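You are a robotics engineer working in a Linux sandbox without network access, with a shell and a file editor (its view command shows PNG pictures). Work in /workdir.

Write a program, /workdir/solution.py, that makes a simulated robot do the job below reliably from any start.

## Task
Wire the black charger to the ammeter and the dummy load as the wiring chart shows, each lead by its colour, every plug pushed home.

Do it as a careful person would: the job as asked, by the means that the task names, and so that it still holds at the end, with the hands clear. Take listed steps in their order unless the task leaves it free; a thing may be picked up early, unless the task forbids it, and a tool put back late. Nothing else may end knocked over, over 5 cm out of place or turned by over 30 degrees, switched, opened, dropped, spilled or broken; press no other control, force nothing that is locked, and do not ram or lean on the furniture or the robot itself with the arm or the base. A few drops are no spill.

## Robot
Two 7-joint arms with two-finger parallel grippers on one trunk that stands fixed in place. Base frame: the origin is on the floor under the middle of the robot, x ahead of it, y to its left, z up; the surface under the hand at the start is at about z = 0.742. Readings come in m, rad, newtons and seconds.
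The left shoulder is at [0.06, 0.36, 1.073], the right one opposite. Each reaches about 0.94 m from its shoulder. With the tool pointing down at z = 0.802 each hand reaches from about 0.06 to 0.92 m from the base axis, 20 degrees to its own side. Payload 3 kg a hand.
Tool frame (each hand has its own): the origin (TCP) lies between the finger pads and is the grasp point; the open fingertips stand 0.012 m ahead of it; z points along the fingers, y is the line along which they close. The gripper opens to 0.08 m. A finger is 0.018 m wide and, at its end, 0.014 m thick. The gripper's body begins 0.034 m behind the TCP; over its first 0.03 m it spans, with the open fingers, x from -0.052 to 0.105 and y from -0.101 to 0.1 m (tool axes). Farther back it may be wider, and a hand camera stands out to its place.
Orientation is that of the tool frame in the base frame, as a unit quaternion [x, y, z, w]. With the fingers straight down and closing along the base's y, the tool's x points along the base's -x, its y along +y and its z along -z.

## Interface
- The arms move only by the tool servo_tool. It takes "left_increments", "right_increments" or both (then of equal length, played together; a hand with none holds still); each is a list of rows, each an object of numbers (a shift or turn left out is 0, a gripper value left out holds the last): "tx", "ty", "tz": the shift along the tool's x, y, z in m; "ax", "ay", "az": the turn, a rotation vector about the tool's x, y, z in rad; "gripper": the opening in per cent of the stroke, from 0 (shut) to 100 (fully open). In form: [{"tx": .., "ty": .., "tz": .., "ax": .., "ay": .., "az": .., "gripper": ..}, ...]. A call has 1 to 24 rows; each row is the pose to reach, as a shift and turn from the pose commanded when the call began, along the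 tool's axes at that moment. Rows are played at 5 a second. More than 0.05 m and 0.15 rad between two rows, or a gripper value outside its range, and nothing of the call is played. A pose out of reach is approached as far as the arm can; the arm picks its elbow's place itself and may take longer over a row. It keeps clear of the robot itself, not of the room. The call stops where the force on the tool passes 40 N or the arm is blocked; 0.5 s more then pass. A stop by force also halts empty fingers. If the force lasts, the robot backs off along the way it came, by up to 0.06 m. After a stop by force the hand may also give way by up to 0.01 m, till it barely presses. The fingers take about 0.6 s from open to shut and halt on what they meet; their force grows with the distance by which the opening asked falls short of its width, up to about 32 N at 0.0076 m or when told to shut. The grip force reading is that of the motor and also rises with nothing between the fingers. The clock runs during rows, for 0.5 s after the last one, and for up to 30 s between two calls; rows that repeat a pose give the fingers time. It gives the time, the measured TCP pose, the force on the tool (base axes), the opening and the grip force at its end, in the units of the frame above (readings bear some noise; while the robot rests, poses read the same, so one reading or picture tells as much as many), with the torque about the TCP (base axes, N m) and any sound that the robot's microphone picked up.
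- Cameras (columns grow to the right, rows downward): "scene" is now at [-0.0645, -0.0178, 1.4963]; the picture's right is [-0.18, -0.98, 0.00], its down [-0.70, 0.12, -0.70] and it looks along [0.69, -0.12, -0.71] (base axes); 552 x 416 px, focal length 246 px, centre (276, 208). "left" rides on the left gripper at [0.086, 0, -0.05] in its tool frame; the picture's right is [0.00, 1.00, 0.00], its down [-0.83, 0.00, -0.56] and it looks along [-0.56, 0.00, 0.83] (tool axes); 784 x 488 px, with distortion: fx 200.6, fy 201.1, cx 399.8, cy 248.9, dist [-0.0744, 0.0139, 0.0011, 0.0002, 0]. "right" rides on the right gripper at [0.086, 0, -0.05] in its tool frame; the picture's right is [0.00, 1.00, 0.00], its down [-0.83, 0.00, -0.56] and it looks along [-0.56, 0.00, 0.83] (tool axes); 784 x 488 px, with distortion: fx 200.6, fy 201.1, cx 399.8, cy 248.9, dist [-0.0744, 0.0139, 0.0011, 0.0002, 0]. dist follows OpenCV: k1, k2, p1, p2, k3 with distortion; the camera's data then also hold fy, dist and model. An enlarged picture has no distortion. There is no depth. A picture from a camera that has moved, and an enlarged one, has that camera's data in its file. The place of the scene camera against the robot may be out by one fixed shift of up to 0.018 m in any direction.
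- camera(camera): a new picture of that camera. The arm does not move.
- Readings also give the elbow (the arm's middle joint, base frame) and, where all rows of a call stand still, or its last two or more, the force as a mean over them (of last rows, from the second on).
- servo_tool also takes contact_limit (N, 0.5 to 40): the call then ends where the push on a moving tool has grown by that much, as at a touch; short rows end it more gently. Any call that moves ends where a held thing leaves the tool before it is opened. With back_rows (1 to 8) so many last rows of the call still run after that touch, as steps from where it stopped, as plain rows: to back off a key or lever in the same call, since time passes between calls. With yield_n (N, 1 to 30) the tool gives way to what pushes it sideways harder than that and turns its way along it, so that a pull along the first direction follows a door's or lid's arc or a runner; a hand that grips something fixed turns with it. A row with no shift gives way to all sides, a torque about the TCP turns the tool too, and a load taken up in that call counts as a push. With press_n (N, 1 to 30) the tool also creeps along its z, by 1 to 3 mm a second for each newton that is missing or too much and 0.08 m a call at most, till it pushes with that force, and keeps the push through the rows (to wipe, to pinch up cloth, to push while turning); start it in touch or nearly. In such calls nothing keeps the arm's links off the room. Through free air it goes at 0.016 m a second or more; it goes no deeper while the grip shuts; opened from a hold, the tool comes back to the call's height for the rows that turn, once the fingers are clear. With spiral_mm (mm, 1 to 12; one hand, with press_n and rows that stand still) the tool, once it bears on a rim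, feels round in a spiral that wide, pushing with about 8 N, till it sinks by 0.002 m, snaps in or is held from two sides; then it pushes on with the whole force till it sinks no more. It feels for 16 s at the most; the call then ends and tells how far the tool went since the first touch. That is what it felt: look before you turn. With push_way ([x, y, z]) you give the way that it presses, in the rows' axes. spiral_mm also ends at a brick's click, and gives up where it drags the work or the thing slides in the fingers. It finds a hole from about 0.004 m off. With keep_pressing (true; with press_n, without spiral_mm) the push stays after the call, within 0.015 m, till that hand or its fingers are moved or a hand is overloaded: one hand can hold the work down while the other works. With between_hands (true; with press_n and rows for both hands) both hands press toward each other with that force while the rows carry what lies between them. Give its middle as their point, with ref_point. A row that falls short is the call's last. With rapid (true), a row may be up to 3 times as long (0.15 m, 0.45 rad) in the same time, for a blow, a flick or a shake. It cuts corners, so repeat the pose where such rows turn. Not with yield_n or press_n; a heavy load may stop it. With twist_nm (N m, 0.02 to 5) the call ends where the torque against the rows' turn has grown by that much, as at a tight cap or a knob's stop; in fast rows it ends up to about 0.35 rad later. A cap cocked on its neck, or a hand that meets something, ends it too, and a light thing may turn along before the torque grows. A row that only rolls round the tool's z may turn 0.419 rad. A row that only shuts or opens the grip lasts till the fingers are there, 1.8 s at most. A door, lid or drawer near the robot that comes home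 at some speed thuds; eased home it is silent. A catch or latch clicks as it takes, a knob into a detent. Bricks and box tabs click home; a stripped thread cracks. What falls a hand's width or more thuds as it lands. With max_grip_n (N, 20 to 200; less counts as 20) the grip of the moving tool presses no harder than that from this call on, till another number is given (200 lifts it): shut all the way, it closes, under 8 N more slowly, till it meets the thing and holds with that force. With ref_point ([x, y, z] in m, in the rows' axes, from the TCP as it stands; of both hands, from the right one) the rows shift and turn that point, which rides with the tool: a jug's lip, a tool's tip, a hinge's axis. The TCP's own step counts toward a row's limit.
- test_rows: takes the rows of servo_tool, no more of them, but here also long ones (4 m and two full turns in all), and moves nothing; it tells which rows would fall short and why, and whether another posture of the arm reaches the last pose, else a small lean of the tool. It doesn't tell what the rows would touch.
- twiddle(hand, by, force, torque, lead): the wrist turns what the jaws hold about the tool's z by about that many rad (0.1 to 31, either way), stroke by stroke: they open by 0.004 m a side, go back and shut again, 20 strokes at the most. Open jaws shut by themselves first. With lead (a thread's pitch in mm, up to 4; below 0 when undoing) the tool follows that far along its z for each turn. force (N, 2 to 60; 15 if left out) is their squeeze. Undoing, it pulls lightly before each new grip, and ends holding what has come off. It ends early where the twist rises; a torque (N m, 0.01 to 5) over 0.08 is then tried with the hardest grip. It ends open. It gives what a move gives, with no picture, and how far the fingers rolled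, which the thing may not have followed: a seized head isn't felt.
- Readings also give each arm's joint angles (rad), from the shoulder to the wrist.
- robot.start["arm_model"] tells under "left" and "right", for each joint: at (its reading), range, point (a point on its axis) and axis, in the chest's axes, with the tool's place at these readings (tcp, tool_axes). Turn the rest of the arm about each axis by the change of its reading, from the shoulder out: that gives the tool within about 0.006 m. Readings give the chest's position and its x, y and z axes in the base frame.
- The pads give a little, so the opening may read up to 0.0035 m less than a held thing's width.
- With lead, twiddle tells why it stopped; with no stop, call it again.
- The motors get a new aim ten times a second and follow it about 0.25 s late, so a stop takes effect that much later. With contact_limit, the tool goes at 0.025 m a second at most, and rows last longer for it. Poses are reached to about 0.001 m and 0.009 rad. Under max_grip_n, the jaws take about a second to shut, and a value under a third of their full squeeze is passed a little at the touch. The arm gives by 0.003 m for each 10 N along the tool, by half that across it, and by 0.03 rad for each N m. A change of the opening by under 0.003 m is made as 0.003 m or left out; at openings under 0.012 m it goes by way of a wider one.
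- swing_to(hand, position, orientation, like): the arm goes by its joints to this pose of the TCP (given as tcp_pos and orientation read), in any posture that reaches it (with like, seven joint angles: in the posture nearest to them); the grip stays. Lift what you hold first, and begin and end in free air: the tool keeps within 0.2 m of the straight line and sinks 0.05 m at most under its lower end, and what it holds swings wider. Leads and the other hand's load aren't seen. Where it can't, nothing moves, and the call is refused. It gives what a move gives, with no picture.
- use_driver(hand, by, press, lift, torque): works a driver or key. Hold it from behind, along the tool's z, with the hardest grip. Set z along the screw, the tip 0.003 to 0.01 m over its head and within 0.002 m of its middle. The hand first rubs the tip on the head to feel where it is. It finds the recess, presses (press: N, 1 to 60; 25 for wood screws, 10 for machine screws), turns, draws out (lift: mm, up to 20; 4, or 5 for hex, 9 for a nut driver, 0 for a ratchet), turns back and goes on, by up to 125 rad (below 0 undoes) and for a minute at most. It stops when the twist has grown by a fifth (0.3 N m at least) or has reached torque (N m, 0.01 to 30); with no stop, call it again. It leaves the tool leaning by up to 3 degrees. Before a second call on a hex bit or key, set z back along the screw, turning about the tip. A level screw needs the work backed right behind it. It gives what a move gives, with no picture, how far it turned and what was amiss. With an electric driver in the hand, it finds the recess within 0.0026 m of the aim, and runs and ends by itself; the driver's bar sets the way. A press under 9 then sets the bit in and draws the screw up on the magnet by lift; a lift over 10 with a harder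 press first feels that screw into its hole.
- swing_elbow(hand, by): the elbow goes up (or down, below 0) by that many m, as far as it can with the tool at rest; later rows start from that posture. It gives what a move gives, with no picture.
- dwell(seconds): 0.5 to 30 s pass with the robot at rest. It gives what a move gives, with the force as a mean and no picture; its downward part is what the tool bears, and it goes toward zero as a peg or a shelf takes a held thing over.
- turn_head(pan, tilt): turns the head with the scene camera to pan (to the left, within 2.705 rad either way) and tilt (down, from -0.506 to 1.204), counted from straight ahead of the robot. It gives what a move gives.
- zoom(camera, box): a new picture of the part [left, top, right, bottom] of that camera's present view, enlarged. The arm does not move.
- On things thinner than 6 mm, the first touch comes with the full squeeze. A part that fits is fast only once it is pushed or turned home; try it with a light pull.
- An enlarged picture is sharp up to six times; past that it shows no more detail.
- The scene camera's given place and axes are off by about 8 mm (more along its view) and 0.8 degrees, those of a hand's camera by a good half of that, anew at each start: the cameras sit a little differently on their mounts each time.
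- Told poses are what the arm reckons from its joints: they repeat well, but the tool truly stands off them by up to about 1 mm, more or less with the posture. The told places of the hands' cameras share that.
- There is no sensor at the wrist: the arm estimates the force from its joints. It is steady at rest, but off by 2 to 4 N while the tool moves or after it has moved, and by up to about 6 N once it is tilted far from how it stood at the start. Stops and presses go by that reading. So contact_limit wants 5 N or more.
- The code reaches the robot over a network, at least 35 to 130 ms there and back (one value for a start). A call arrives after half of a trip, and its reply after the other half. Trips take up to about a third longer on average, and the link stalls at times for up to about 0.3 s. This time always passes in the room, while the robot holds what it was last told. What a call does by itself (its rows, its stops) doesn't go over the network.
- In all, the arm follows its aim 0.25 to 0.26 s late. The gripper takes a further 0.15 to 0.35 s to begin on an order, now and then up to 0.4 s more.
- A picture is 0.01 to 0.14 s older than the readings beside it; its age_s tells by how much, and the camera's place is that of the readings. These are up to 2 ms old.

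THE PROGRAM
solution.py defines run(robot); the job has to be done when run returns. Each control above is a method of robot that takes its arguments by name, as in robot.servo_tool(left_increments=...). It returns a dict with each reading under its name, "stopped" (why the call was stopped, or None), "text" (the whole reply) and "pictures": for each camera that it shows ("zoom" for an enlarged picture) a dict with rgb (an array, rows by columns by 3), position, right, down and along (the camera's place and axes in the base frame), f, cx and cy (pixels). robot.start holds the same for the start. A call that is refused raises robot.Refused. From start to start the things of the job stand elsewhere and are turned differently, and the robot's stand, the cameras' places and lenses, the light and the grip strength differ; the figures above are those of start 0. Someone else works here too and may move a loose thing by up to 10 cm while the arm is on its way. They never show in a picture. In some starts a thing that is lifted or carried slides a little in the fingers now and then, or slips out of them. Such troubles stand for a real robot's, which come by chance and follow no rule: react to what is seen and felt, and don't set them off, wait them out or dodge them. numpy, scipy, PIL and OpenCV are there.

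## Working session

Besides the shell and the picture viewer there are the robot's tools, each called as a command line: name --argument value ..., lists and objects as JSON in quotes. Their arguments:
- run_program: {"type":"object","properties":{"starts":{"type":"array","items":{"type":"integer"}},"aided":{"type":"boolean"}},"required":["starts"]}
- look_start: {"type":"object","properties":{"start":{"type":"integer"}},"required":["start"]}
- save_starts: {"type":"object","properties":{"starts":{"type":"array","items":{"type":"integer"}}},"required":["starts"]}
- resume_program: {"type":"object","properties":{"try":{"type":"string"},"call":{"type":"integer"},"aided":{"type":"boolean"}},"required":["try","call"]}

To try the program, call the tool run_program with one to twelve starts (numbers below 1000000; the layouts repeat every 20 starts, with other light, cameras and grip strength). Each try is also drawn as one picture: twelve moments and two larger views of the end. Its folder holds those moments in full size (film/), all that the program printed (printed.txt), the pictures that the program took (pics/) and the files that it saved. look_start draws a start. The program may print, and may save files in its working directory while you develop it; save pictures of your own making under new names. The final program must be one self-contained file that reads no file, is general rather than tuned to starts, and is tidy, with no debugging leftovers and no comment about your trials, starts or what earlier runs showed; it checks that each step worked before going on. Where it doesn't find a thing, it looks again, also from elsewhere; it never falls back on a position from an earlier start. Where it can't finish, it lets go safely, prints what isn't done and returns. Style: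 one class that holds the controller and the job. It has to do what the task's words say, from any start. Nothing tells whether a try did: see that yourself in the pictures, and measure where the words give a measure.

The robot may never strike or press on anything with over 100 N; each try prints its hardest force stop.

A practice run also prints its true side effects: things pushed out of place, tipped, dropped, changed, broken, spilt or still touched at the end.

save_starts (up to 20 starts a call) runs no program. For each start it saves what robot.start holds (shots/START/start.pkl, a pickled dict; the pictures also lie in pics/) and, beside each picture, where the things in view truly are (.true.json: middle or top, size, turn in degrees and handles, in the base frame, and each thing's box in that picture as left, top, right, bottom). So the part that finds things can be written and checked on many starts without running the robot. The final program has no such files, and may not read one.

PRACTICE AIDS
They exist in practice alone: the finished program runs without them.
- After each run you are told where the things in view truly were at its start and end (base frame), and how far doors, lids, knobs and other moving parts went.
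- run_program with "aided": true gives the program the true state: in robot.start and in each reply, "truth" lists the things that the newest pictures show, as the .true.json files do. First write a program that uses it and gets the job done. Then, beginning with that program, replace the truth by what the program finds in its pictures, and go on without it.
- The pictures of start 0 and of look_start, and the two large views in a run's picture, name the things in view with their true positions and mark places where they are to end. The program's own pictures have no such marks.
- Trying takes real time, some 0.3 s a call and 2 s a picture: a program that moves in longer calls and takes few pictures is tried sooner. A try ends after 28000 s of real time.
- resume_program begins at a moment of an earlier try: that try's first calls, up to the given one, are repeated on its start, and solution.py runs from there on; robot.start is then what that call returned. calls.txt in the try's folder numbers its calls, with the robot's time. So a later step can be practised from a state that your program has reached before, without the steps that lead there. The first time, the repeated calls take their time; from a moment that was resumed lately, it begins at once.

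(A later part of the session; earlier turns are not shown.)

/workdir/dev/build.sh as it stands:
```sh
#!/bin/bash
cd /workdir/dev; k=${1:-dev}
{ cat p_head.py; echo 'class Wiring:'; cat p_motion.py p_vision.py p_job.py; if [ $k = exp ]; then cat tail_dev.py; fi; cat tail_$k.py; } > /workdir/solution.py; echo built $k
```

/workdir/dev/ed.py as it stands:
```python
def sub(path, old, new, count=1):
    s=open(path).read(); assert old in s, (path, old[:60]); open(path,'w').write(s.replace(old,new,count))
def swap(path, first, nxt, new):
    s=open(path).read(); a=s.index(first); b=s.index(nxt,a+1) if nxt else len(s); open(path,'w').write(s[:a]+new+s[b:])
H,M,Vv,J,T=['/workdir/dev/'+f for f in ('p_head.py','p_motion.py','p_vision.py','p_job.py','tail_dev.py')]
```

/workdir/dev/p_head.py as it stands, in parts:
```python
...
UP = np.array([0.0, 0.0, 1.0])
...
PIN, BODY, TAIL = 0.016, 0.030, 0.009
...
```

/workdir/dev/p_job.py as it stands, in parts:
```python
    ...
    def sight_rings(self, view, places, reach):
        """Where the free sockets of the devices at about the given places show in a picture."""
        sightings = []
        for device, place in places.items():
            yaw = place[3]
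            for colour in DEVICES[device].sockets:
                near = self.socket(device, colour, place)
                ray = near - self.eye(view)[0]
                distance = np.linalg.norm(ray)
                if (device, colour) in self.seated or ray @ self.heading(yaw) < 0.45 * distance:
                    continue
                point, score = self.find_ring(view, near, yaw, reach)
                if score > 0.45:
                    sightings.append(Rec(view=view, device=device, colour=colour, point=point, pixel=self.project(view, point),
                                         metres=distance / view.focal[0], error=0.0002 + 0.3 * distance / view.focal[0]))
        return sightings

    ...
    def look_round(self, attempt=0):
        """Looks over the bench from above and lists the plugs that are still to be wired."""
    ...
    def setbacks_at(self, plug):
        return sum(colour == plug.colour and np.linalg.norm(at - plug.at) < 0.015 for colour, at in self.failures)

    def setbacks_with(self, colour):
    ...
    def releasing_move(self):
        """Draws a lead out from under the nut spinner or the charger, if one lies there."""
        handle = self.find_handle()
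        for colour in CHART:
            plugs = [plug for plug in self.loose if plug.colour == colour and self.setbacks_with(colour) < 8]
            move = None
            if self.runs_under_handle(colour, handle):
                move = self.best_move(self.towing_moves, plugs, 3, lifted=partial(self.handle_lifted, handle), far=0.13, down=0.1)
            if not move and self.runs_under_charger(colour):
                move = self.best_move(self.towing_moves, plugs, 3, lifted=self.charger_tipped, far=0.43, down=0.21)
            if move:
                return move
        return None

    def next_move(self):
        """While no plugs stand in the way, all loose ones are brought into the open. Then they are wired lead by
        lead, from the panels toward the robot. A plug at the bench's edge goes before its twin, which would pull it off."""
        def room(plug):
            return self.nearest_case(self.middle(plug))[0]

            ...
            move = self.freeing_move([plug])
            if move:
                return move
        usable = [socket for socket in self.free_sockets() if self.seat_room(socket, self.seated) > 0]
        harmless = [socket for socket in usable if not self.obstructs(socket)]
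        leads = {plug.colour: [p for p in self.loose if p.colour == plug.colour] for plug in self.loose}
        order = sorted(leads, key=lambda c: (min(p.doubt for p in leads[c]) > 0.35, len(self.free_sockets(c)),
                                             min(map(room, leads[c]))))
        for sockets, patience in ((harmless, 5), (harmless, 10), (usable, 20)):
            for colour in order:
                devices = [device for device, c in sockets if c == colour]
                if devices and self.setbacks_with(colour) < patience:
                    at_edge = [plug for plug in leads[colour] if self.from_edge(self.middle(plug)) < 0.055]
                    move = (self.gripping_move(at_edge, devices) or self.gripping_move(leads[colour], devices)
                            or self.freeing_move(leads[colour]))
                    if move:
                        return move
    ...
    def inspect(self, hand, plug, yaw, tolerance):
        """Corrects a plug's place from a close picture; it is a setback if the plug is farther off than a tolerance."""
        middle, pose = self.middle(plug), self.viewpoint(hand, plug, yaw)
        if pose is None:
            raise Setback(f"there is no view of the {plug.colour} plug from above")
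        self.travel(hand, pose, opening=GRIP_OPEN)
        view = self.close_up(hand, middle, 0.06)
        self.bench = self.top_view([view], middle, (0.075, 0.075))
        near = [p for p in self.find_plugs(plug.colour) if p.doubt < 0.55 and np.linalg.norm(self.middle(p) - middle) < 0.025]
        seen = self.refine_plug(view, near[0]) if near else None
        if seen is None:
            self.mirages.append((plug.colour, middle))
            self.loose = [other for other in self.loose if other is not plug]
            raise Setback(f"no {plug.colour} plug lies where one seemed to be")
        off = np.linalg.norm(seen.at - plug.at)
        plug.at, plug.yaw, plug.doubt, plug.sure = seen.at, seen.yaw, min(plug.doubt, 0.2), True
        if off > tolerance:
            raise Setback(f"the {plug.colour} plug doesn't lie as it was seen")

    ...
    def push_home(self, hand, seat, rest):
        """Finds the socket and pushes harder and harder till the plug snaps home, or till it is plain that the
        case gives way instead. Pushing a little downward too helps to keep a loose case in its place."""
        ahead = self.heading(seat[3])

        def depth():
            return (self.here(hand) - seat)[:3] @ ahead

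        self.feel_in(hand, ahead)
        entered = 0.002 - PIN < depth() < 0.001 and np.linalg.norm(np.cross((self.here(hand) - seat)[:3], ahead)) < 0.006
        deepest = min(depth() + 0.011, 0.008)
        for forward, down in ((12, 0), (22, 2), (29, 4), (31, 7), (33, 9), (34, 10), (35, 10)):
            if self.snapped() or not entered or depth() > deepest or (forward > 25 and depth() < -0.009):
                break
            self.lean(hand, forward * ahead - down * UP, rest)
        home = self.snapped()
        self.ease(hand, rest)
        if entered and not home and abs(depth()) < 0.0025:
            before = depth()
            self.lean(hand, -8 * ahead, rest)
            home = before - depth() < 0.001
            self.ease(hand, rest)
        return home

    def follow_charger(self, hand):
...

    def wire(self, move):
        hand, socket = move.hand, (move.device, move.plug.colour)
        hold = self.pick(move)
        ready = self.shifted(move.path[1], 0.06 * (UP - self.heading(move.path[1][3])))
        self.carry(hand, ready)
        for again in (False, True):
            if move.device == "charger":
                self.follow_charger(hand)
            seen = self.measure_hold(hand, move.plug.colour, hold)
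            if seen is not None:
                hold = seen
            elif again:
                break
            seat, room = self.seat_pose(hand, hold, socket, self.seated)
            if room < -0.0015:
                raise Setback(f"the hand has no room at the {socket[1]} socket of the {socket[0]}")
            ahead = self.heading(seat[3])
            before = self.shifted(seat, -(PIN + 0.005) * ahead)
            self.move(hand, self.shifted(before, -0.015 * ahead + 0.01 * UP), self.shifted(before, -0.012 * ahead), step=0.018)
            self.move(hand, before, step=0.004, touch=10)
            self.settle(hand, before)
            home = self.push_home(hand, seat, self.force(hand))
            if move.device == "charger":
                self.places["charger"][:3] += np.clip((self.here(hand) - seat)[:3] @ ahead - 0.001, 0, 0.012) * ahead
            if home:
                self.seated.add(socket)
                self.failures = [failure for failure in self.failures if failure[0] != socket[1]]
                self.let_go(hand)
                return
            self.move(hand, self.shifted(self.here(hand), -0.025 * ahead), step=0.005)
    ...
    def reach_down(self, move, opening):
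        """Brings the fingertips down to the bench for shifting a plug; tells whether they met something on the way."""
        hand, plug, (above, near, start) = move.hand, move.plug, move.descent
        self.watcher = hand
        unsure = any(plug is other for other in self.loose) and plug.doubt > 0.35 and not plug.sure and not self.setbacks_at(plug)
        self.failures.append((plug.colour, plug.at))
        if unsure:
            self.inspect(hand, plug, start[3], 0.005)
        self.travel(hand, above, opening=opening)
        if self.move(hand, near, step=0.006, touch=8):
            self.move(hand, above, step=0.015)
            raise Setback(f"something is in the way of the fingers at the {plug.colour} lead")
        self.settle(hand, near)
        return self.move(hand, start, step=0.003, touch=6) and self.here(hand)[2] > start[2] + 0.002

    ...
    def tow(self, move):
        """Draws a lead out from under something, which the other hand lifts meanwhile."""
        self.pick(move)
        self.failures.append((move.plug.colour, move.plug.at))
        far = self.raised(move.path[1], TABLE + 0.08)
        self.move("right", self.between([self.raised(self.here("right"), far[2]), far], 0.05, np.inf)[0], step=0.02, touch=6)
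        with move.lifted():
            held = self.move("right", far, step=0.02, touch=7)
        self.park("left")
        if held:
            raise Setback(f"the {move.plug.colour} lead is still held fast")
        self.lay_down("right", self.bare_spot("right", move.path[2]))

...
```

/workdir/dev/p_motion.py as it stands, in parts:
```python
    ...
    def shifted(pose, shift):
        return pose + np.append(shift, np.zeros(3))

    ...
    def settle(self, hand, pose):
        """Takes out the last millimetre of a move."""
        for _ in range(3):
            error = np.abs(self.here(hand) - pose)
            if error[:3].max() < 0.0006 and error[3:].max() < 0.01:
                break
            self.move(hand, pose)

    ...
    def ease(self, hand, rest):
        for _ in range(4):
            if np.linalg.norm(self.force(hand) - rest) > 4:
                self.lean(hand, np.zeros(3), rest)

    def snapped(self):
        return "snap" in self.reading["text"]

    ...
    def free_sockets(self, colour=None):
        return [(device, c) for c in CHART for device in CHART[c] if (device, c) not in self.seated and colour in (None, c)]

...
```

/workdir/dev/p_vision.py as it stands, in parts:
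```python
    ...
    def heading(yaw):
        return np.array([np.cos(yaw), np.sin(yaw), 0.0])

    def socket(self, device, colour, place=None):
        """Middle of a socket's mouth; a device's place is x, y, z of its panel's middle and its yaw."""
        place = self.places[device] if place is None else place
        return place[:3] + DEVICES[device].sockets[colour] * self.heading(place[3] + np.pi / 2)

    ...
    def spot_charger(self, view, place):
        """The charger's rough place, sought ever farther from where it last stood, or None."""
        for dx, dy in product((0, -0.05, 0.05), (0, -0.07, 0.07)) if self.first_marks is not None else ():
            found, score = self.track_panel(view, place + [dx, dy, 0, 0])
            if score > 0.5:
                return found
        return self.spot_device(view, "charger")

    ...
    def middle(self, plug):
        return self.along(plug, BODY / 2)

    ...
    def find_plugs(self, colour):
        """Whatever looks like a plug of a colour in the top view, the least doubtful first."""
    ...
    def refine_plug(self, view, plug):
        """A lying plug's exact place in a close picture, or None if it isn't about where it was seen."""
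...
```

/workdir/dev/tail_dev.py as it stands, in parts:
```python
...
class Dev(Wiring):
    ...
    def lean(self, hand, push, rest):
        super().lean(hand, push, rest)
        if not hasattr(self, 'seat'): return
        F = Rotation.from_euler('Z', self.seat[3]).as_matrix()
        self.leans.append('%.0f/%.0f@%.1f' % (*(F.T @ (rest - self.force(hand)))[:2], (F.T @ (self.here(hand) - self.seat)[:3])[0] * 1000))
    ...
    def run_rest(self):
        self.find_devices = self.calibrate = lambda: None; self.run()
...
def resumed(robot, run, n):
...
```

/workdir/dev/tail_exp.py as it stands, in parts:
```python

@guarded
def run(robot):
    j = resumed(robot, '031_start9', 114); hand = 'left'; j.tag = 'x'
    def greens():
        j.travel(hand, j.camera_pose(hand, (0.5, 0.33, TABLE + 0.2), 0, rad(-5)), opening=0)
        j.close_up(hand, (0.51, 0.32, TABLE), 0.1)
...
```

```bash
cd /workdir/dev; cp p_*.py bak/; python3 - <<'E'
from ed import *
sub(J,'''        home = self.snapped()
        self.ease(hand, rest)
        if entered and not home and abs(depth()) < 0.0025:
            before = depth()
            self.lean(hand, -8 * ahead, rest)
            home = before - depth() < 0.001
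            self.ease(hand, rest)
        return home
''','''        home = self.snapped()
        self.ease(hand, rest)
        return home
''')
sub(J,'''    def wire(self, move):
''','''    def line_up(self, hand, seat, steep):
        """Brings a held plug's pin to just before its socket. Coming down steeply, the plug presses a cable
        that hangs across the panel out of the way, rather than trapping it there."""
        ahead = self.heading(seat[3])
        before = self.shifted(seat, -(PIN + 0.005) * ahead)
        steps = ((0.008, 0.026), (0.002, 0.018), (0.002, 0)) if steep else ((0.015, 0.01), (0.012, 0))
        path = [self.shifted(before, up * UP - back * ahead) for back, up in steps]
        self.move(hand, *path[:2], step=0.018)
        self.move(hand, *path[2:], before, step=0.004, touch=10)
        self.settle(hand, before)

    def wire(self, move):
''')
sub(J,'''            before = self.shifted(seat, -(PIN + 0.005) * ahead)
            self.move(hand, self.shifted(before, -0.015 * ahead + 0.01 * UP), self.shifted(before, -0.012 * ahead), step=0.018)
            self.move(hand, before, step=0.004, touch=10)
            self.settle(hand, before)
''','''            self.line_up(hand, seat, steep=not again)
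''')
sub(J,'''        return sum(colour == plug.colour and np.linalg.norm(at - plug.at) < 0.015 for colour, at in self.failures)
''','''        return sum(colour == plug.colour and np.linalg.norm(at - self.middle(plug)) < 0.012 for colour, at in self.failures)
''')
sub(J,'''        self.failures.append((plug.colour, plug.at))
''','''        self.failures.append((plug.colour, self.middle(plug)))
''')
sub(J,'''        self.failures.append((move.plug.colour, move.plug.at))
        far =''','''        self.failures.append((move.plug.colour, self.middle(move.plug)))
        far =''')
sub(J,'''            move = None
            try:
                self.look_round(looks)
                if not self.free_sockets():
                    return
                move = self.next_move()
                looks = 0 if move else looks + 1
                if move:
                    move.act(move)
            except self.troubles as trouble:
                print("Trying again:", trouble)
                if move:
                    self.failures.append((move.plug.colour, move.plug.at))
''','''            attempt = None
            try:
                self.look_round(looks)
                if not self.free_sockets():
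                    return
                move = self.next_move()
                looks = 0 if move else looks + 1
                if move:
                    attempt = move.plug.colour, self.middle(move.plug)
                    move.act(move)
            except self.troubles as trouble:
                print("Trying again:", trouble)
                if attempt:
                    self.failures.append(attempt)
''')
sub(J,'''        near = [p for p in self.find_plugs(plug.colour) if p.doubt < 0.55 and np.linalg.norm(self.middle(p) - middle) < 0.025]
        seen = self.refine_plug(view, near[0]) if near else None
''','''        found = [(np.linalg.norm(self.middle(p) - middle), p) for p in self.find_plugs(plug.colour) if p.doubt < 0.55]
        near = sorted(((off, p) for off, p in found if off < 0.025), key=lambda pair: 15 * pair[0] + pair[1].doubt)
        seen = self.refine_plug(view, near[0][1]) if near else None
''')
sub(J,"(usable, 20))","(usable, np.inf))")
sub(Vv,"if score > 0.5:\n                return found","if score > 0.45:\n                return found")
open('tail_exp.py','w').write('''
@guarded
def run(robot):
    j = resumed(robot, '038_start31', 76); j.seated.add(('charger', 'green')); j.run_rest()
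''')
E
./build.sh exp; sed -n 300,324p ../runs/038_start31/calls.txt | cut -c1-100; grep -n 'MOVE\|Trying\|] look' ../runs/038_start32/printed.txt | cut -c1-180 | sed -n 20,60p
```

```text
built exp
300 665.6 s servo_tool
301 667.0 s servo_tool
302 670.5 s servo_tool
303 674.7 s servo_tool
304 686.0 s servo_tool
305 687.2 s servo_tool
306 687.3 s zoom
307 687.8 s zoom
308 688.0 s zoom
309 688.1 s camera
310 689.9 s test_rows
311 694.7 s servo_tool
312 694.8 s zoom
313 698.1 s servo_tool
314 699.3 s servo_tool
315 700.3 s servo_tool
316 702.1 s servo_tool
317 703.9 s servo_tool
318 705.4 s servo_tool
319 708.4 s servo_tool
320 726.2 s servo_tool
321 726.3 s zoom
322 728.4 s servo_tool
323 730.0 s servo_tool
324 734.0 s servo_tool
59:Trying again: a cable is caught
62:[ 543.3] look 0 b(0.607,-0.016,37|0.42 e2) b(0.589,0.034,108|0.43 e3) g(0.465,0.166,-86|0.05 e0) g(0.512,0.168,-87|0.06 e1) [([0.844, 0.319, 0.786], -70.0)]
63:[ 550.2] MOVE wire green left charger c2.17 [[0.511, 0.189, -87.0, 27.0, 0.0], [0.688, 0.308, 21.0, 27.0, 0.0]] v64 stuck  6s
71:[ 611.4] look 0 b(0.605,-0.017,37|0.46 e3) b(0.607,-0.015,38|0.49 e2) g(0.465,0.166,-87|0.06 e1) []
72:[ 611.4] MOVE wire green left load c2.93 [[0.464, 0.188, -87.0, 27.0, 0.0], [0.683, -0.051, 0.0, 27.0, 0.0]] v71 stuck  1s
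79:[ 680.4] look 0 b(0.595,0.025,95|0.53 e14) b(0.594,0.018,100|0.58 e20) []
80:[ 680.4] MOVE relay black left  c2.29 [[0.597, 0.005, -79.0, 8.0, 0.0], [0.512, -0.013, -158.0, 8.0, 0.0]] v77 stuck  2s
81:Trying again: the black plug doesn't lie as it was seen
82:[ 694.5] look 0 b(0.585,0.037,111|0.40 e1) b(0.594,0.025,97|0.52 e14) []
83:[ 694.5] MOVE relay black left  c2.40 [[0.596, 0.012, -82.0, 8.0, 0.0], [0.499, 0.01, -114.0, 8.0, 0.0]] v82 stuck  3s
85:Trying again: other leads lie over the black plug
86:[ 707.9] look 0 b(0.586,0.037,111|0.20 e1) b(0.595,0.024,96|0.57 e15) []
88:[ 720.3] MOVE draw black right  c2.25 [[0.616, -0.132, 85.0, 25.0, 0.0], [0.52, -0.248, 85.0, 25.0, 0.0]] v87 stuck  15s
91:[ 757.5] look 0 b(0.634,-0.110,36|0.38 e1) b(0.612,-0.125,-40|0.59 e4) [([0.844, 0.319, 0.786], -70.0)]
92:[ 764.4] MOVE wire black left load c0.87 [[0.596, -0.111, -41.0, 27.0, 0.0], [0.683, -0.095, 0.0, 27.0, 0.0]] v91 stuck  6s
93:Trying again: the black plug doesn't lie as it was seen
94:[ 775.2] look 0 b(0.633,-0.109,48|0.20 e1) b(0.609,-0.125,-43|0.47 e2) []
95:[ 775.2] MOVE wire black left load c0.90 [[0.594, -0.11, -43.0, 27.0, 0.0], [0.683, -0.095, 0.0, 27.0, 0.0]] v96 stuck  2s
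96:Trying again: the black plug doesn't lie as it was seen
97:[ 786.9] look 0 b(0.633,-0.109,48|0.20 e1) b(0.611,-0.125,-42|0.49 e3) []
98:[ 786.9] MOVE wire black left load c0.89 [[0.595, -0.11, -42.0, 27.0, 0.0], [0.683, -0.095, 0.0, 27.0, 0.0]] v101 stuck  2s
99:Trying again: the black plug doesn't lie as it was seen
100:[ 798.3] look 0 b(0.633,-0.109,48|0.20 e1) b(0.610,-0.125,-43|0.46 e2) []
101:[ 798.3] MOVE wire black left load c0.90 [[0.594, -0.11, -44.0, 27.0, 0.0], [0.683, -0.095, 0.0, 27.0, 0.0]] v106 stuck  2s
102:Trying again: the black plug doesn't lie as it was seen
103:[ 809.7] look 0 b(0.633,-0.109,48|0.20 e1) b(0.610,-0.125,-42|0.49 e3) []
104:[ 809.7] MOVE wire black left load c0.90 [[0.594, -0.11, -43.0, 27.0, 0.0], [0.683, -0.095, 0.0, 27.0, 0.0]] v111 stuck  2s
105:Trying again: the black plug doesn't lie as it was seen
106:[ 821.2] look 0 b(0.633,-0.109,48|0.20 e1) b(0.610,-0.125,-43|0.48 e2) []
107:[ 821.2] MOVE wire black left load c0.90 [[0.594, -0.11, -43.0, 27.0, 0.0], [0.683, -0.095, 0.0, 27.0, 0.0]] v116 stuck  2s
108:Trying again: the black plug doesn't lie as it was seen
109:[ 832.0] look 0 b(0.633,-0.109,48|0.20 e1) b(0.610,-0.125,-42|0.47 e3) []
110:[ 832.0] MOVE wire black left load c0.90 [[0.594, -0.11, -43.0, 27.0, 0.0], [0.683, -0.095, 0.0, 27.0, 0.0]] v121 stuck  1s
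111:Trying again: the black plug doesn't lie as it was seen
112:[ 843.3] look 0 b(0.633,-0.109,48|0.20 e1) b(0.610,-0.125,-42|0.49 e3) []
113:[ 843.3] MOVE wire black left load c0.89 [[0.594, -0.11, -42.0, 27.0, 0.0], [0.683, -0.095, 0.0, 27.0, 0.0]] v126 stuck  2s
114:Trying again: the black plug doesn't lie as it was seen
115:[ 854.5] look 0 b(0.633,-0.109,49|0.20 e1) b(0.610,-0.125,-44|0.48 e2) []
116:[ 854.5] MOVE wire black left load c0.90 [[0.594, -0.11, -44.0, 27.0, 0.0], [0.683, -0.095, 0.0, 27.0, 0.0]] v131 stuck  1s
117:Trying again: the black plug doesn't lie as it was seen
118:[ 866.1] look 0 b(0.633,-0.109,48|0.20 e1) b(0.610,-0.125,-43|0.48 e3) []
```

resume_program --try "038_start31" --call 305 --aided true

```text
start 31: the program ran to its end; ended at 769 s after 36 calls; force stops 0; side effects: none; picture: runs/039_start31/film.png
truly, at the start (base frame, m): red test lead middle [0.4, -0.3, 0.744]; red banana plug middle [0.431, -0.153, 0.748], turned -121.0 degrees; red banana plug middle [0.474, -0.169, 0.748], turned -117.0 degrees; black test lead middle [0.59, -0.388, 0.744]; black banana plug middle [0.57, -0.239, 0.748], turned -89.0 degrees; black banana plug middle [0.616, -0.239, 0.748], turned -83.0 degrees; yellow test lead middle [0.555, 0.056, 0.744]; yellow banana plug middle [0.501, -0.085, 0.748], turned -102.0 degrees; yellow banana plug middle [0.546, -0.095, 0.748], turned -103.0 degrees; green test lead middle [0.467, 0.194, 0.744]; green banana plug middle [0.411, 0.055, 0.748], turned -101.0 degrees; green banana plug middle [0.456, 0.045, 0.748], turned -102.0 degrees; tested charger middle [0.797, 0.072, 0.786], turned -105.0 degrees; nut spinner middle [0.558, 0.356, 0.756], turned -33.0 degrees; red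 bus bar middle [0.544, 0.405, 0.755], turned -87.0 degrees; cream insulating barrier middle [0.624, 0.405, 0.753], turned -93.0 degrees
truly, at the end (base frame, m): red test lead middle [0.505, 0.013, 0.757]; red banana plug middle [0.652, 0.066, 0.784], turned -157.0 degrees; red banana plug middle [0.643, -0.051, 0.784], turned 78.0 degrees; black test lead middle [0.608, -0.098, 0.779]; black banana plug middle [0.643, -0.294, 0.784], turned 87.0 degrees; black banana plug middle [0.663, 0.109, 0.784], turned -107.0 degrees; yellow test lead middle [0.514, -0.123, 0.757]; yellow banana plug middle [0.643, -0.099, 0.784], turned 73.0 degrees; yellow banana plug middle [0.643, -0.206, 0.783], turned 78.0 degrees; green test lead middle [0.589, -0.042, 0.781]; green banana plug middle [0.67, 0.152, 0.783], turned 2.0 degrees; green banana plug middle [0.643, -0.25, 0.784], turned -96.0 degrees; brown return box inner wall middle [0.413, -0.6, 0.741], turned to 0.0 degrees (shut 90.0, open 0.0); brown return box left front ear middle [0.457, -0.5, 0.741], turned to -0.0 degrees (shut 90.0, open 0.0); brown return box wall top middle [0.435, -0.6, 0.741], turned to 0.0 degrees (shut 90.0, open 0.0); brown return box front wall middle [0.458, -0.6, 0.741], turned to -0.0 degrees (shut 90.0, open 0.0)
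truly, parts that move: brown return box left back ear turns from 90 (shut) to 0 (open) degrees: 0 at the start, 0 to 0 on the way, 0 at the end; brown return box left side turns from 90 (shut) to 0 (open) degrees: -0 at the start, -0 to -0 on the way, -0 at the end; brown return box inner wall turns from 90 (shut) to 0 (open) degrees: -0 at the start, -0 to -0 on the way, 0 at the end; brown return box left front ear turns from 90 (shut) to 0 (open) degrees: -0 at the start, -0 to -0 on the way, -0 at the end; brown return box wall top turns from 90 (shut) to 0 (open) degrees: -0 at the start, -0 to -0 on the way, 0 at the end; brown return box front wall turns from 90 (shut) to 0 (open) degrees: -0 at the start, -0 to -0 on the way, -0 at the end; brown return box left lid wing turns from 90 (shut) to 0 (open) degrees: 0 at the start, 0 to 0 on the way, 0 at the end















































































































































































































































































































































































































































































































































































































































































































































































































































































































































































































































































































































































































































































































































































































































































































































































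
















































































































































































































































































































































































































































































































































































































































































































































































































































































































































































































end
```

```bash
cd /workdir; awk '$2>745 && $2<760' runs/038_start32/calls.txt | cut -c1-80; ls -d runs/039*
```

```text
323 750.1 s servo_tool
324 751.7 s servo_tool
325 754.2 s swing_to
326 757.5 s servo_tool
327 757.6 s zoom
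328 758.2 s zoom
329 758.4 s zoom
330 758.6 s camera
runs/039_start31
```

```bash
cd /workdir; grep -v '^$' runs/039_start31/printed.txt | cut -c1-200 | head -20; cd dev; cat > tail_exp.py <<'E'

@guarded
def run(robot):
    j = resumed(robot, '038_start32', 91); j.run_rest()
E
./build.sh exp
```

```text
[ 689.5] look 0 g(0.454,0.034,-102|0.15 e1) []
[ 689.5] MOVE wire green left load c4.22 [[0.459, 0.056, -102.0, 27.0, 0.0], [0.633, -0.25, 0.0, 27.0, -3.0]] v4 stuck  1s
[ 696.4]   landing -0.020 clutter 0.00 thr 0.00
[ 709.1]   picked err [ 0.6 -0.8] hold [ 21.4174 -12.6     26.8809] w 0.0123 grip 23.1
[ 726.9]   hold [ 21.4 -12.6  26.9] > [ 22.4 -12.2  26.9] err [ 0.6  0.1 -0.1] w 0.0122
[ 731.0]    * the left tool went since the first touch: [0.0065, -0.0002, 0.0004] | stopped in row 5 (left hand): it sank and bears again, or is held from two sides @feel_in
[ 735.5]    * heard: snap @push_home
[ 737.5]   INSERT True [ 1.  -0.2  0.2] 10/-5@-3.2 7/-3@1.0 1/3@1.0
[ 759.0] look 0  []
[ 762.3]    swing [0.988, -0.003, -0.148, 2.131, 0.002, 1.012, 0.841]
[ 768.8] END seated 8
end
built exp
```

resume_program --try "038_start32" --call 326 --aided true

```text
start 32: the program ran to its end; ended at 903 s after 66 calls; force stops 0; side effects: none; picture: runs/040_start32/film.png
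truly, at the start (base frame, m): red test lead middle [0.543, -0.172, 0.744]; red banana plug middle [0.547, -0.025, 0.748], turned -44.0 degrees; red banana plug middle [0.605, -0.029, 0.748], turned 81.0 degrees; black test lead middle [0.594, -0.046, 0.744]; black banana plug middle [0.541, 0.093, 0.748], turned -85.0 degrees; black banana plug middle [0.585, 0.105, 0.748], turned -86.0 degrees; yellow test lead middle [0.611, 0.377, 0.744]; yellow banana plug middle [0.562, 0.235, 0.748], turned -100.0 degrees; yellow banana plug middle [0.607, 0.227, 0.748], turned -100.0 degrees; green test lead middle [0.482, 0.326, 0.744]; green banana plug middle [0.465, 0.177, 0.748], turned -87.0 degrees; green banana plug middle [0.511, 0.178, 0.748], turned -88.0 degrees; brown return box left front ear middle [0.507, -0.3, 0.741], turned to 0.0 degrees (shut 90.0, open 0.0); nut spinner middle [0.6, 0.512, 0.757], turned 0.0 degrees; brown return box left side middle [0.576, -0.299, 0.741], turned to -0.0 degrees (shut 90.0, open 0.0)
truly, at the end (base frame, m): red test lead middle [0.615, 0.094, 0.763]; red banana plug middle [0.729, 0.229, 0.783], turned 111.0 degrees; red banana plug middle [0.693, 0.149, 0.784], turned -122.0 degrees; black test lead middle [0.595, 0.076, 0.767]; black banana plug middle [0.693, -0.094, 0.784], turned -94.0 degrees; black banana plug middle [0.714, 0.271, 0.784], turned 110.0 degrees; yellow test lead middle [0.599, -0.02, 0.758]; yellow banana plug middle [0.692, 0.101, 0.783], turned -79.0 degrees; yellow banana plug middle [0.693, -0.006, 0.784], turned -62.0 degrees; green test lead middle [0.583, 0.123, 0.76]; green banana plug middle [0.693, -0.05, 0.784], turned 151.0 degrees; green banana plug middle [0.698, 0.312, 0.784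], turned 77.0 degrees; brown return box inner wall middle [0.459, -0.423, 0.741], turned to 0.0 degrees (shut 90.0, open 0.0); brown return box right front ear middle [0.511, -0.52, 0.742], turned to 0.0 degrees (shut 90.0, open 0.0); brown return box wall top middle [0.481, -0.421, 0.741], turned to 0.0 degrees (shut 90.0, open 0.0); brown return box front wall middle [0.503, -0.419, 0.741], turned to -0.0 degrees (shut 90.0, open 0.0)
truly, parts that move: brown return box left front ear turns from 90 (shut) to 0 (open) degrees: 0 at the start, 0 to 0 on the way, 0 at the end; brown return box left side turns from 90 (shut) to 0 (open) degrees: -0 at the start, -0 to -0 on the way, 0 at the end; brown return box left back ear turns from 90 (shut) to 0 (open) degrees: 0 at the start, 0 to 0 on the way, 0 at the end; brown return box left lid wing turns from 90 (shut) to 0 (open) degrees: 0 at the start, 0 to 0 on the way, 0 at the end; brown return box right front ear turns from 90 (shut) to 0 (open) degrees: -0 at the start, -0 to -0 on the way, 0 at the end; brown return box inner wall turns from 90 (shut) to 0 (open) degrees: 0 at the start, 0 to 0 on the way, 0 at the end; brown return box wall top turns from 90 (shut) to 0 (open) degrees: 0 at the start, 0 to 0 on the way, 0 at the end; brown return box front wall turns from 90 (shut) to 0 (open) degrees: -0 at the start, -0 to -0 on the way, -0 at the end

































































































































































































































































































































































































































































































































































































































































































































































































































































































































































































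






























































































































































































































































































































































































































































































































































































































































































































































































































































































































































































































































































































































































































































































































































































































































































































































































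end
```

```bash
cd /workdir; grep -v '^$' runs/040_start32/printed.txt | cut -c1-200 | head -40; ls runs | tail -4; cat dev/build.sh; grep -n 'line_up\|attempt\b' dev/p_job.py
```

```text
[ 765.0] look 0 b(0.611,-0.125,-42|0.49 e3) b(0.566,-0.076,16|0.57 e60) []
[ 765.0] MOVE wire black left load c0.89 [[0.595, -0.11, -42.0, 27.0, 0.0], [0.683, -0.095, 0.0, 27.0, 0.0]] v4 stuck  2s
[ 771.1]   landing 0.000 clutter 0.00 thr 0.00
[ 781.5]   picked err [-0.2 -0.5] hold [ 22.0737 -12.6     26.7432] w 0.0122 grip 33.9
[ 787.0]   hold [ 22.1 -12.6  26.7] > [22.8 -8.5 22.5] err [ 1.8  0.5 -0.2] w 0.0122
[ 792.1]    * the left tool went since the first touch: [0.0068, 0.0001, 0.0005] | stopped in row 5 (left hand): it sank and bears again, or is held from two sides @feel_in
[ 797.3]    * heard: snap @push_home
[ 799.4]   INSERT True [1.8 0.2 0. ] 9/-3@-2.5 8/-2@1.8 3/0@1.8
[ 821.7] look 0 b(0.634,-0.107,53|0.19 e1) []
[ 821.7] MOVE wire black left charger c3.96 [[0.621, -0.125, 53.0, 27.0, 0.0], [0.701, 0.272, 21.0, 27.0, -24.0]] v10 stuck  1s
[ 827.7]   landing -0.030 clutter 0.05 thr 0.00
[ 841.0]   picked err [ 0.2 -0.7] hold [ 21.6646 -13.4     27.2674] w 0.0122 grip 34.5
[ 861.5]   hold [ 21.7 -13.4  27.3] > unclear err [-0.6  0.1 -0.4] w 0.0122
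[ 866.2]    * the left tool went since the first touch: [0.006, 0.0028, 0.0002] | stopped in row 5 (left hand): it sank and bears again, or is held from two sides @feel_in
[ 872.0]    * heard: snap @push_home
[ 874.1]   INSERT True [ 0.2 -0.  -0.3] 11/-2@-4.5 15/-3@-3.6 16/0@0.2 2/2@0.2
[ 893.5] look 0  []
[ 897.3]    swing [0.522, -0.361, 0.021, 2.51, 0.014, 0.991, 0.538]
[ 902.5] END seated 8
end
038_start35
038_start39
039_start31
040_start32
#!/bin/bash
cd /workdir/dev; k=${1:-dev}
{ cat p_head.py; echo 'class Wiring:'; cat p_motion.py p_vision.py p_job.py; if [ $k = exp ]; then cat tail_dev.py; fi; cat tail_$k.py; } > /workdir/solution.py; echo built $k
115:    def look_round(self, attempt=0):
119:        back, aside, height = ((0.24, 0, 0.33), (0.2, 0.17, 0.29), (0.2, -0.17, 0.29), (0.3, 0, 0.29), (0.16, 0, 0.27))[attempt % 5]
674:    def line_up(self, hand, seat, steep):
702:            self.line_up(hand, seat, steep=not again)
850:            attempt = None
858:                    attempt = move.plug.colour, self.middle(move.plug)
862:                if attempt:
863:                    self.failures.append(attempt)
```

```bash
cd /workdir/dev; sed -i 's/attempt = None$/target = None/; s/attempt = move.plug.colour, self.middle(move.plug)/target = move.plug.colour, self.middle(move.plug)/; s/if attempt:$/if target:/; s/self.failures.append(attempt)/self.failures.append(target)/' p_job.py; sed -n 845,870p p_job.py; ./build.sh dev; df -h /workdir | tail -1
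```

```text
    def work(self):
        """Looks, makes the best move and looks again, till all plugs show in their sockets or nothing helps."""
        looks = 0
        for _ in range(50):
            target = None
            try:
                self.look_round(looks)
                if not self.free_sockets():
                    return
                move = self.next_move()
                looks = 0 if move else looks + 1
                if move:
                    target = move.plug.colour, self.middle(move.plug)
                    move.act(move)
            except self.troubles as trouble:
                print("Trying again:", trouble)
                if target:
                    self.failures.append(target)
                else:
                    looks += 1
                self.recover()
            if looks > 6:
                return

    def run(self):
built dev
/dev/vda        252G  8.3G   73G  11% /
```

run_program --starts '[51,52,41,42,48,53,56,57]' --aided true

```text
start 51: the program ran to its end; ended at 704 s after 325 calls; force stops 0; side effects: none; picture: runs/041_start51/film.png
truly, at the start (base frame, m): red test lead middle [0.4, -0.3, 0.744]; red banana plug middle [0.431, -0.153, 0.748], turned -121.0 degrees; red banana plug middle [0.474, -0.169, 0.748], turned -117.0 degrees; black test lead middle [0.59, -0.388, 0.744]; black banana plug middle [0.57, -0.239, 0.748], turned -89.0 degrees; black banana plug middle [0.616, -0.239, 0.748], turned -83.0 degrees; yellow test lead middle [0.555, 0.056, 0.744]; yellow banana plug middle [0.501, -0.085, 0.748], turned -102.0 degrees; yellow banana plug middle [0.546, -0.095, 0.748], turned -103.0 degrees; green test lead middle [0.467, 0.194, 0.744]; green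 banana plug middle [0.411, 0.055, 0.748], turned -101.0 degrees; green banana plug middle [0.456, 0.045, 0.748], turned -102.0 degrees; brown return box left back ear middle [0.593, -0.5, 0.741], turned to 0.0 degrees (shut 90.0, open 0.0); brown return box left side middle [0.526, -0.499, 0.741], turned to -0.0 degrees (shut 90.0, open 0.0); brown return box left front ear middle [0.457, -0.5, 0.741], turned to -0.0 degrees (shut 90.0, open 0.0); tested charger middle [0.797, 0.072, 0.786], turned -105.0 degrees
truly, at the end (base frame, m): red test lead middle [0.505, 0.013, 0.757]; red banana plug middle [0.652, 0.066, 0.784], turned 88.0 degrees; red banana plug middle [0.643, -0.051, 0.784], turned 102.0 degrees; black test lead middle [0.565, -0.084, 0.759]; black banana plug middle [0.663, 0.109, 0.784], turned 93.0 degrees; black banana plug middle [0.643, -0.294, 0.784], turned 119.0 degrees; yellow test lead middle [0.546, -0.089, 0.757]; yellow banana plug middle [0.643, -0.099, 0.784], turned 77.0 degrees; yellow banana plug middle [0.643, -0.206, 0.784], turned 111.0 degrees; green test lead middle [0.592, -0.042, 0.781]; green banana plug middle [0.675, 0.151, 0.784], turned -104.0 degrees; green banana plug middle [0.643, -0.25, 0.784], turned -96.0 degrees; brown return box inner wall middle [0.413, -0.6, 0.741], turned to 0.0 degrees (shut 90.0, open 0.0); brown return box left front ear middle [0.457, -0.5, 0.741], turned to -0.0 degrees (shut 90.0, open 0.0); brown return box wall top middle [0.435, -0.6, 0.741], turned to 0.0 degrees (shut 90.0, open 0.0); brown return box front wall middle [0.458, -0.6, 0.741], turned to -0.0 degrees (shut 90.0, open 0.0)
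truly, parts that move: brown return box left back ear turns from 90 (shut) to 0 (open) degrees: 0 at the start, 0 to 0 on the way, 0 at the end; brown return box left side turns from 90 (shut) to 0 (open) degrees: -0 at the start, -0 to -0 on the way, -0 at the end; brown return box left front ear turns from 90 (shut) to 0 (open) degrees: -0 at the start, -0 to -0 on the way, -0 at the end; brown return box inner wall turns from 90 (shut) to 0 (open) degrees: -0 at the start, -0 to -0 on the way, 0 at the end; brown return box wall top turns from 90 (shut) to 0 (open) degrees: -0 at the start, -0 to -0 on the way, 0 at the end; brown return box front wall turns from 90 (shut) to 0 (open) degrees: -0 at the start, -0 to -0 on the way, -0 at the end; brown return box left lid wing turns from 90 (shut) to 0 (open) degrees: 0 at the start, 0 to 0 on the way, 0 at the end















































































































































































































































































































































































































































































































































































































































































































































































































































































































































































































































































































































































































































































































































































































































































































































































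
















































































































































































































































































































































































































































































































































































































































































































































































































































































































































































































end

start 52: the program ran to its end; ended at 882 s after 394 calls; force stops 0; side effects: none; picture: runs/041_start52/film.png
truly, at the start (base frame, m): red test lead middle [0.543, -0.172, 0.744]; red banana plug middle [0.547, -0.025, 0.748], turned -44.0 degrees; red banana plug middle [0.605, -0.029, 0.748], turned 81.0 degrees; black test lead middle [0.594, -0.046, 0.744]; black banana plug middle [0.541, 0.093, 0.748], turned -85.0 degrees; black banana plug middle [0.585, 0.105, 0.748], turned -86.0 degrees; yellow test lead middle [0.611, 0.377, 0.744]; yellow banana plug middle [0.562, 0.235, 0.748], turned -100.0 degrees; yellow banana plug middle [0.607, 0.227, 0.748], turned -100.0 degrees; green test lead middle [0.482, 0.326, 0.744]; green banana plug middle [0.465, 0.177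, 0.748], turned -87.0 degrees; green banana plug middle [0.511, 0.178, 0.748], turned -88.0 degrees; nut spinner middle [0.6, 0.512, 0.757], turned 0.0 degrees; brown return box left side middle [0.576, -0.299, 0.741], turned to -0.0 degrees (shut 90.0, open 0.0); brown return box left back ear middle [0.643, -0.3, 0.741], turned to 0.0 degrees (shut 90.0, open 0.0); red bus bar middle [0.594, 0.605, 0.755], turned -87.0 degrees
truly, at the end (base frame, m): red test lead middle [0.579, 0.158, 0.758]; red banana plug middle [0.693, 0.149, 0.783], turned 164.0 degrees; red banana plug middle [0.729, 0.23, 0.784], turned 110.0 degrees; black test lead middle [0.617, 0.084, 0.771]; black banana plug middle [0.693, -0.094, 0.784], turned -115.0 degrees; black banana plug middle [0.713, 0.271, 0.784], turned 110.0 degrees; yellow test lead middle [0.562, 0.062, 0.755]; yellow banana plug middle [0.693, 0.101, 0.784], turned 80.0 degrees; yellow banana plug middle [0.693, -0.006, 0.783], turned 74.0 degrees; green test lead middle [0.616, 0.151, 0.765]; green banana plug middle [0.698, 0.312, 0.784], turned 172.0 degrees; green banana plug middle [0.693, -0.05, 0.784], turned 91.0 degrees; brown return box inner wall middle [0.461, -0.412, 0.742], turned to 0.0 degrees (shut 90.0, open 0.0); brown return box right front ear middle [0.509, -0.51, 0.742], turned to 0.0 degrees (shut 90.0, open 0.0); brown return box wall top middle [0.483, -0.411, 0.742], turned to 0.0 degrees (shut 90.0, open 0.0); blue bus bar middle [0.53, 0.605, 0.755], turned 93.0 degrees
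truly, parts that move: brown return box left side turns from 90 (shut) to 0 (open) degrees: -0 at the start, -0 to -0 on the way, -0 at the end; brown return box left back ear turns from 90 (shut) to 0 (open) degrees: 0 at the start, 0 to 0 on the way, 0 at the end; brown return box left front ear turns from 90 (shut) to 0 (open) degrees: 0 at the start, 0 to 0 on the way, 0 at the end; brown return box left lid wing turns from 90 (shut) to 0 (open) degrees: 0 at the start, 0 to 0 on the way, 0 at the end; brown return box right front ear turns from 90 (shut) to 0 (open) degrees: -0 at the start, -0 to -0 on the way, 0 at the end; brown return box inner wall turns from 90 (shut) to 0 (open) degrees: 0 at the start, 0 to 0 on the way, 0 at the end; brown return box wall top turns from 90 (shut) to 0 (open) degrees: 0 at the start, 0 to 0 on the way, 0 at the end; brown return box front wall turns from 90 (shut) to 0 (open) degrees: -0 at the start, -0 to -0 on the way, 0 at the end



























































































































































































































































































































































































































































































































































































































































































































































































































































































































































































































































































































































































































































































































































































































































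




































































































































































































































































































































































































































































































































































































































































































































































































































































































































































































































































































































end

start 41: the program ran to its end; ended at 820 s after 376 calls; force stops 0; side effects: none; picture: runs/041_start41/film.png
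truly, at the start (base frame, m): red test lead middle [0.476, -0.313, 0.744]; red banana plug middle [0.482, -0.163, 0.748], turned -92.0 degrees; red banana plug middle [0.527, -0.171, 0.748], turned -70.0 degrees; black test lead middle [0.52, -0.341, 0.745]; black banana plug middle [0.582, -0.205, 0.748], turned -39.0 degrees; black banana plug middle [0.621, -0.229, 0.748], turned -105.0 degrees; yellow test lead middle [0.579, 0.078, 0.744]; yellow banana plug middle [0.572, -0.073, 0.748], turned -83.0 degrees; yellow banana plug middle [0.618, -0.068, 0.748], turned -84.0 degrees; green test lead middle [0.42, 0.141, 0.742]; green banana plug middle [0.447, -0.007, 0.748], turned -65.0 degrees; green banana plug middle [0.491, 0.008, 0.748], turned -2.0 degrees; tested charger middle [0.825, 0.115, 0.786], turned -83.0 degrees; nut spinner middle [0.599, 0.312, 0.757], turned 0.0 degrees; brown return box left front ear middle [0.507, -0.499, 0.741], turned to -0.0 degrees (shut 90.0, open 0.0); brown return box left side middle [0.576, -0.499, 0.741], turned to 0.0 degrees (shut 90.0, open 0.0)
truly, at the end (base frame, m): red test lead middle [0.549, -0.009, 0.758]; red banana plug middle [0.694, 0.054, 0.784], turned 167.0 degrees; red banana plug middle [0.693, -0.051, 0.784], turned -124.0 degrees; black test lead middle [0.589, -0.104, 0.759]; black banana plug middle [0.688, 0.097, 0.784], turned -104.0 degrees; black banana plug middle [0.694, -0.294, 0.784], turned -172.0 degrees; yellow test lead middle [0.553, -0.125, 0.757]; yellow banana plug middle [0.694, -0.206, 0.784], turned -90.0 degrees; yellow banana plug middle [0.693, -0.099, 0.784], turned 100.0 degrees; green test lead middle [0.609, -0.058, 0.772]; green banana plug middle [0.683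, 0.141, 0.784], turned 90.0 degrees; green banana plug middle [0.693, -0.25, 0.784], turned -91.0 degrees; brown return box inner wall middle [0.463, -0.6, 0.741], turned to 0.0 degrees (shut 90.0, open 0.0); brown return box left front ear middle [0.507, -0.499, 0.741], turned to -0.0 degrees (shut 90.0, open 0.0); brown return box wall top middle [0.485, -0.6, 0.741], turned to -0.0 degrees (shut 90.0, open 0.0); brown return box front wall middle [0.508, -0.6, 0.741], turned to -0.0 degrees (shut 90.0, open 0.0)
truly, parts that move: brown return box left front ear turns from 90 (shut) to 0 (open) degrees: -0 at the start, -0 to -0 on the way, -0 at the end; brown return box left side turns from 90 (shut) to 0 (open) degrees: 0 at the start, 0 to 0 on the way, 0 at the end; brown return box left back ear turns from 90 (shut) to 0 (open) degrees: 0 at the start, 0 to 0 on the way, 0 at the end; brown return box left lid wing turns from 90 (shut) to 0 (open) degrees: 0 at the start, 0 to 0 on the way, 0 at the end; brown return box inner wall turns from 90 (shut) to 0 (open) degrees: 0 at the start, 0 to 0 on the way, 0 at the end; brown return box wall top turns from 90 (shut) to 0 (open) degrees: -0 at the start, -0 to -0 on the way, -0 at the end; brown return box front wall turns from 90 (shut) to 0 (open) degrees: -0 at the start, -0 to -0 on the way, -0 at the end











































































































































































































































































































































































































































































































































































































































































































































































































































































































































































































































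




















































































































































































































































































































































































































































































































































































































































































































































































































































































































































































































































































































































































































































































































































































































































































































































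end

start 42: the program ran to its end; ended at 978 s after 428 calls; force stops 0; side effects: none; picture: runs/041_start42/film.png
truly, at the start (base frame, m): red test lead middle [0.483, -0.193, 0.744]; red banana plug middle [0.413, -0.06, 0.748], turned -73.0 degrees; red banana plug middle [0.456, -0.045, 0.748], turned -58.0 degrees; black test lead middle [0.545, -0.161, 0.744]; black banana plug middle [0.51, -0.014, 0.748], turned -81.0 degrees; black banana plug middle [0.556, -0.011, 0.748], turned -83.0 degrees; yellow test lead middle [0.581, 0.26, 0.744]; yellow banana plug middle [0.563, 0.111, 0.748], turned -88.0 degrees; yellow banana plug middle [0.608, 0.112, 0.748], turned -89.0 degrees; green test lead middle [0.444, 0.327, 0.744]; green banana plug middle [0.451, 0.177, 0.748], turned -79.0 degrees; green banana plug middle [0.496, 0.187, 0.748], turned -77.0 degrees; tested charger middle [0.777, 0.203, 0.786], turned -90.0 degrees; brown return box left back ear middle [0.593, -0.399, 0.741], turned to 0.0 degrees (shut 90.0, open 0.0); nut spinner middle [0.55, 0.412, 0.757], turned 0.0 degrees; brown return box left lid wing middle [0.659, -0.41, 0.741], turned to 0.0 degrees (shut 90.0, open 0.0)
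truly, at the end (base frame, m): red test lead middle [0.533, 0.045, 0.76]; red banana plug middle [0.643, 0.049, 0.784], turned 79.0 degrees; red banana plug middle [0.638, 0.159, 0.784], turned -92.0 degrees; black test lead middle [0.564, 0.004, 0.764]; black banana plug middle [0.643, -0.194, 0.784], turned 116.0 degrees; black banana plug middle [0.638, 0.203, 0.784], turned 99.0 degrees; yellow test lead middle [0.507, -0.047, 0.759]; yellow banana plug middle [0.643, 0.001, 0.784], turned -84.0 degrees; yellow banana plug middle [0.643, -0.106, 0.784], turned 86.0 degrees; green test lead middle [0.542, 0.049, 0.765]; green banana plug middle [0.643, -0.15, 0.784], turned -108.0 degrees; green banana plug middle [0.638, 0.247, 0.784], turned -100.0 degrees; brown return box inner wall middle [0.413, -0.5, 0.741], turned to 0.0 degrees (shut 90.0, open 0.0); brown return box wall top middle [0.435, -0.5, 0.741], turned to -0.0 degrees (shut 90.0, open 0.0); brown return box front wall middle [0.458, -0.5, 0.741], turned to -0.0 degrees (shut 90.0, open 0.0); blue bus bar middle [0.479, 0.505, 0.755], turned 93.0 degrees
truly, parts that move: brown return box left back ear turns from 90 (shut) to 0 (open) degrees: 0 at the start, 0 to 0 on the way, 0 at the end; brown return box left lid wing turns from 90 (shut) to 0 (open) degrees: 0 at the start, 0 to 0 on the way, 0 at the end; brown return box left side turns from 90 (shut) to 0 (open) degrees: 0 at the start, 0 to 0 on the way, 0 at the end; brown return box inner wall turns from 90 (shut) to 0 (open) degrees: 0 at the start, 0 to 0 on the way, 0 at the end; brown return box wall top turns from 90 (shut) to 0 (open) degrees: -0 at the start, -0 to -0 on the way, -0 at the end; brown return box front wall turns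 from 90 (shut) to 0 (open) degrees: -0 at the start, -0 to -0 on the way, -0 at the end; brown return box right front ear turns from 90 (shut) to 0 (open) degrees: -0 at the start, -0 to -0 on the way, -0 at the end; brown return box left front ear turns from 90 (shut) to 0 (open) degrees: -0 at the start, -0 to -0 on the way, -0 at the end








































































































































































































































































































































































































































































































































































































































































































































































































































































































































































































































































































































































































































































































































































































































































































































































































































































































































































































































































































































































































































































































































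























































































































































































































































































































































































































































end

start 48: the program ran to its end; ended at 954 s after 422 calls; force stops 0; side effects: none; picture: runs/041_start48/film.png
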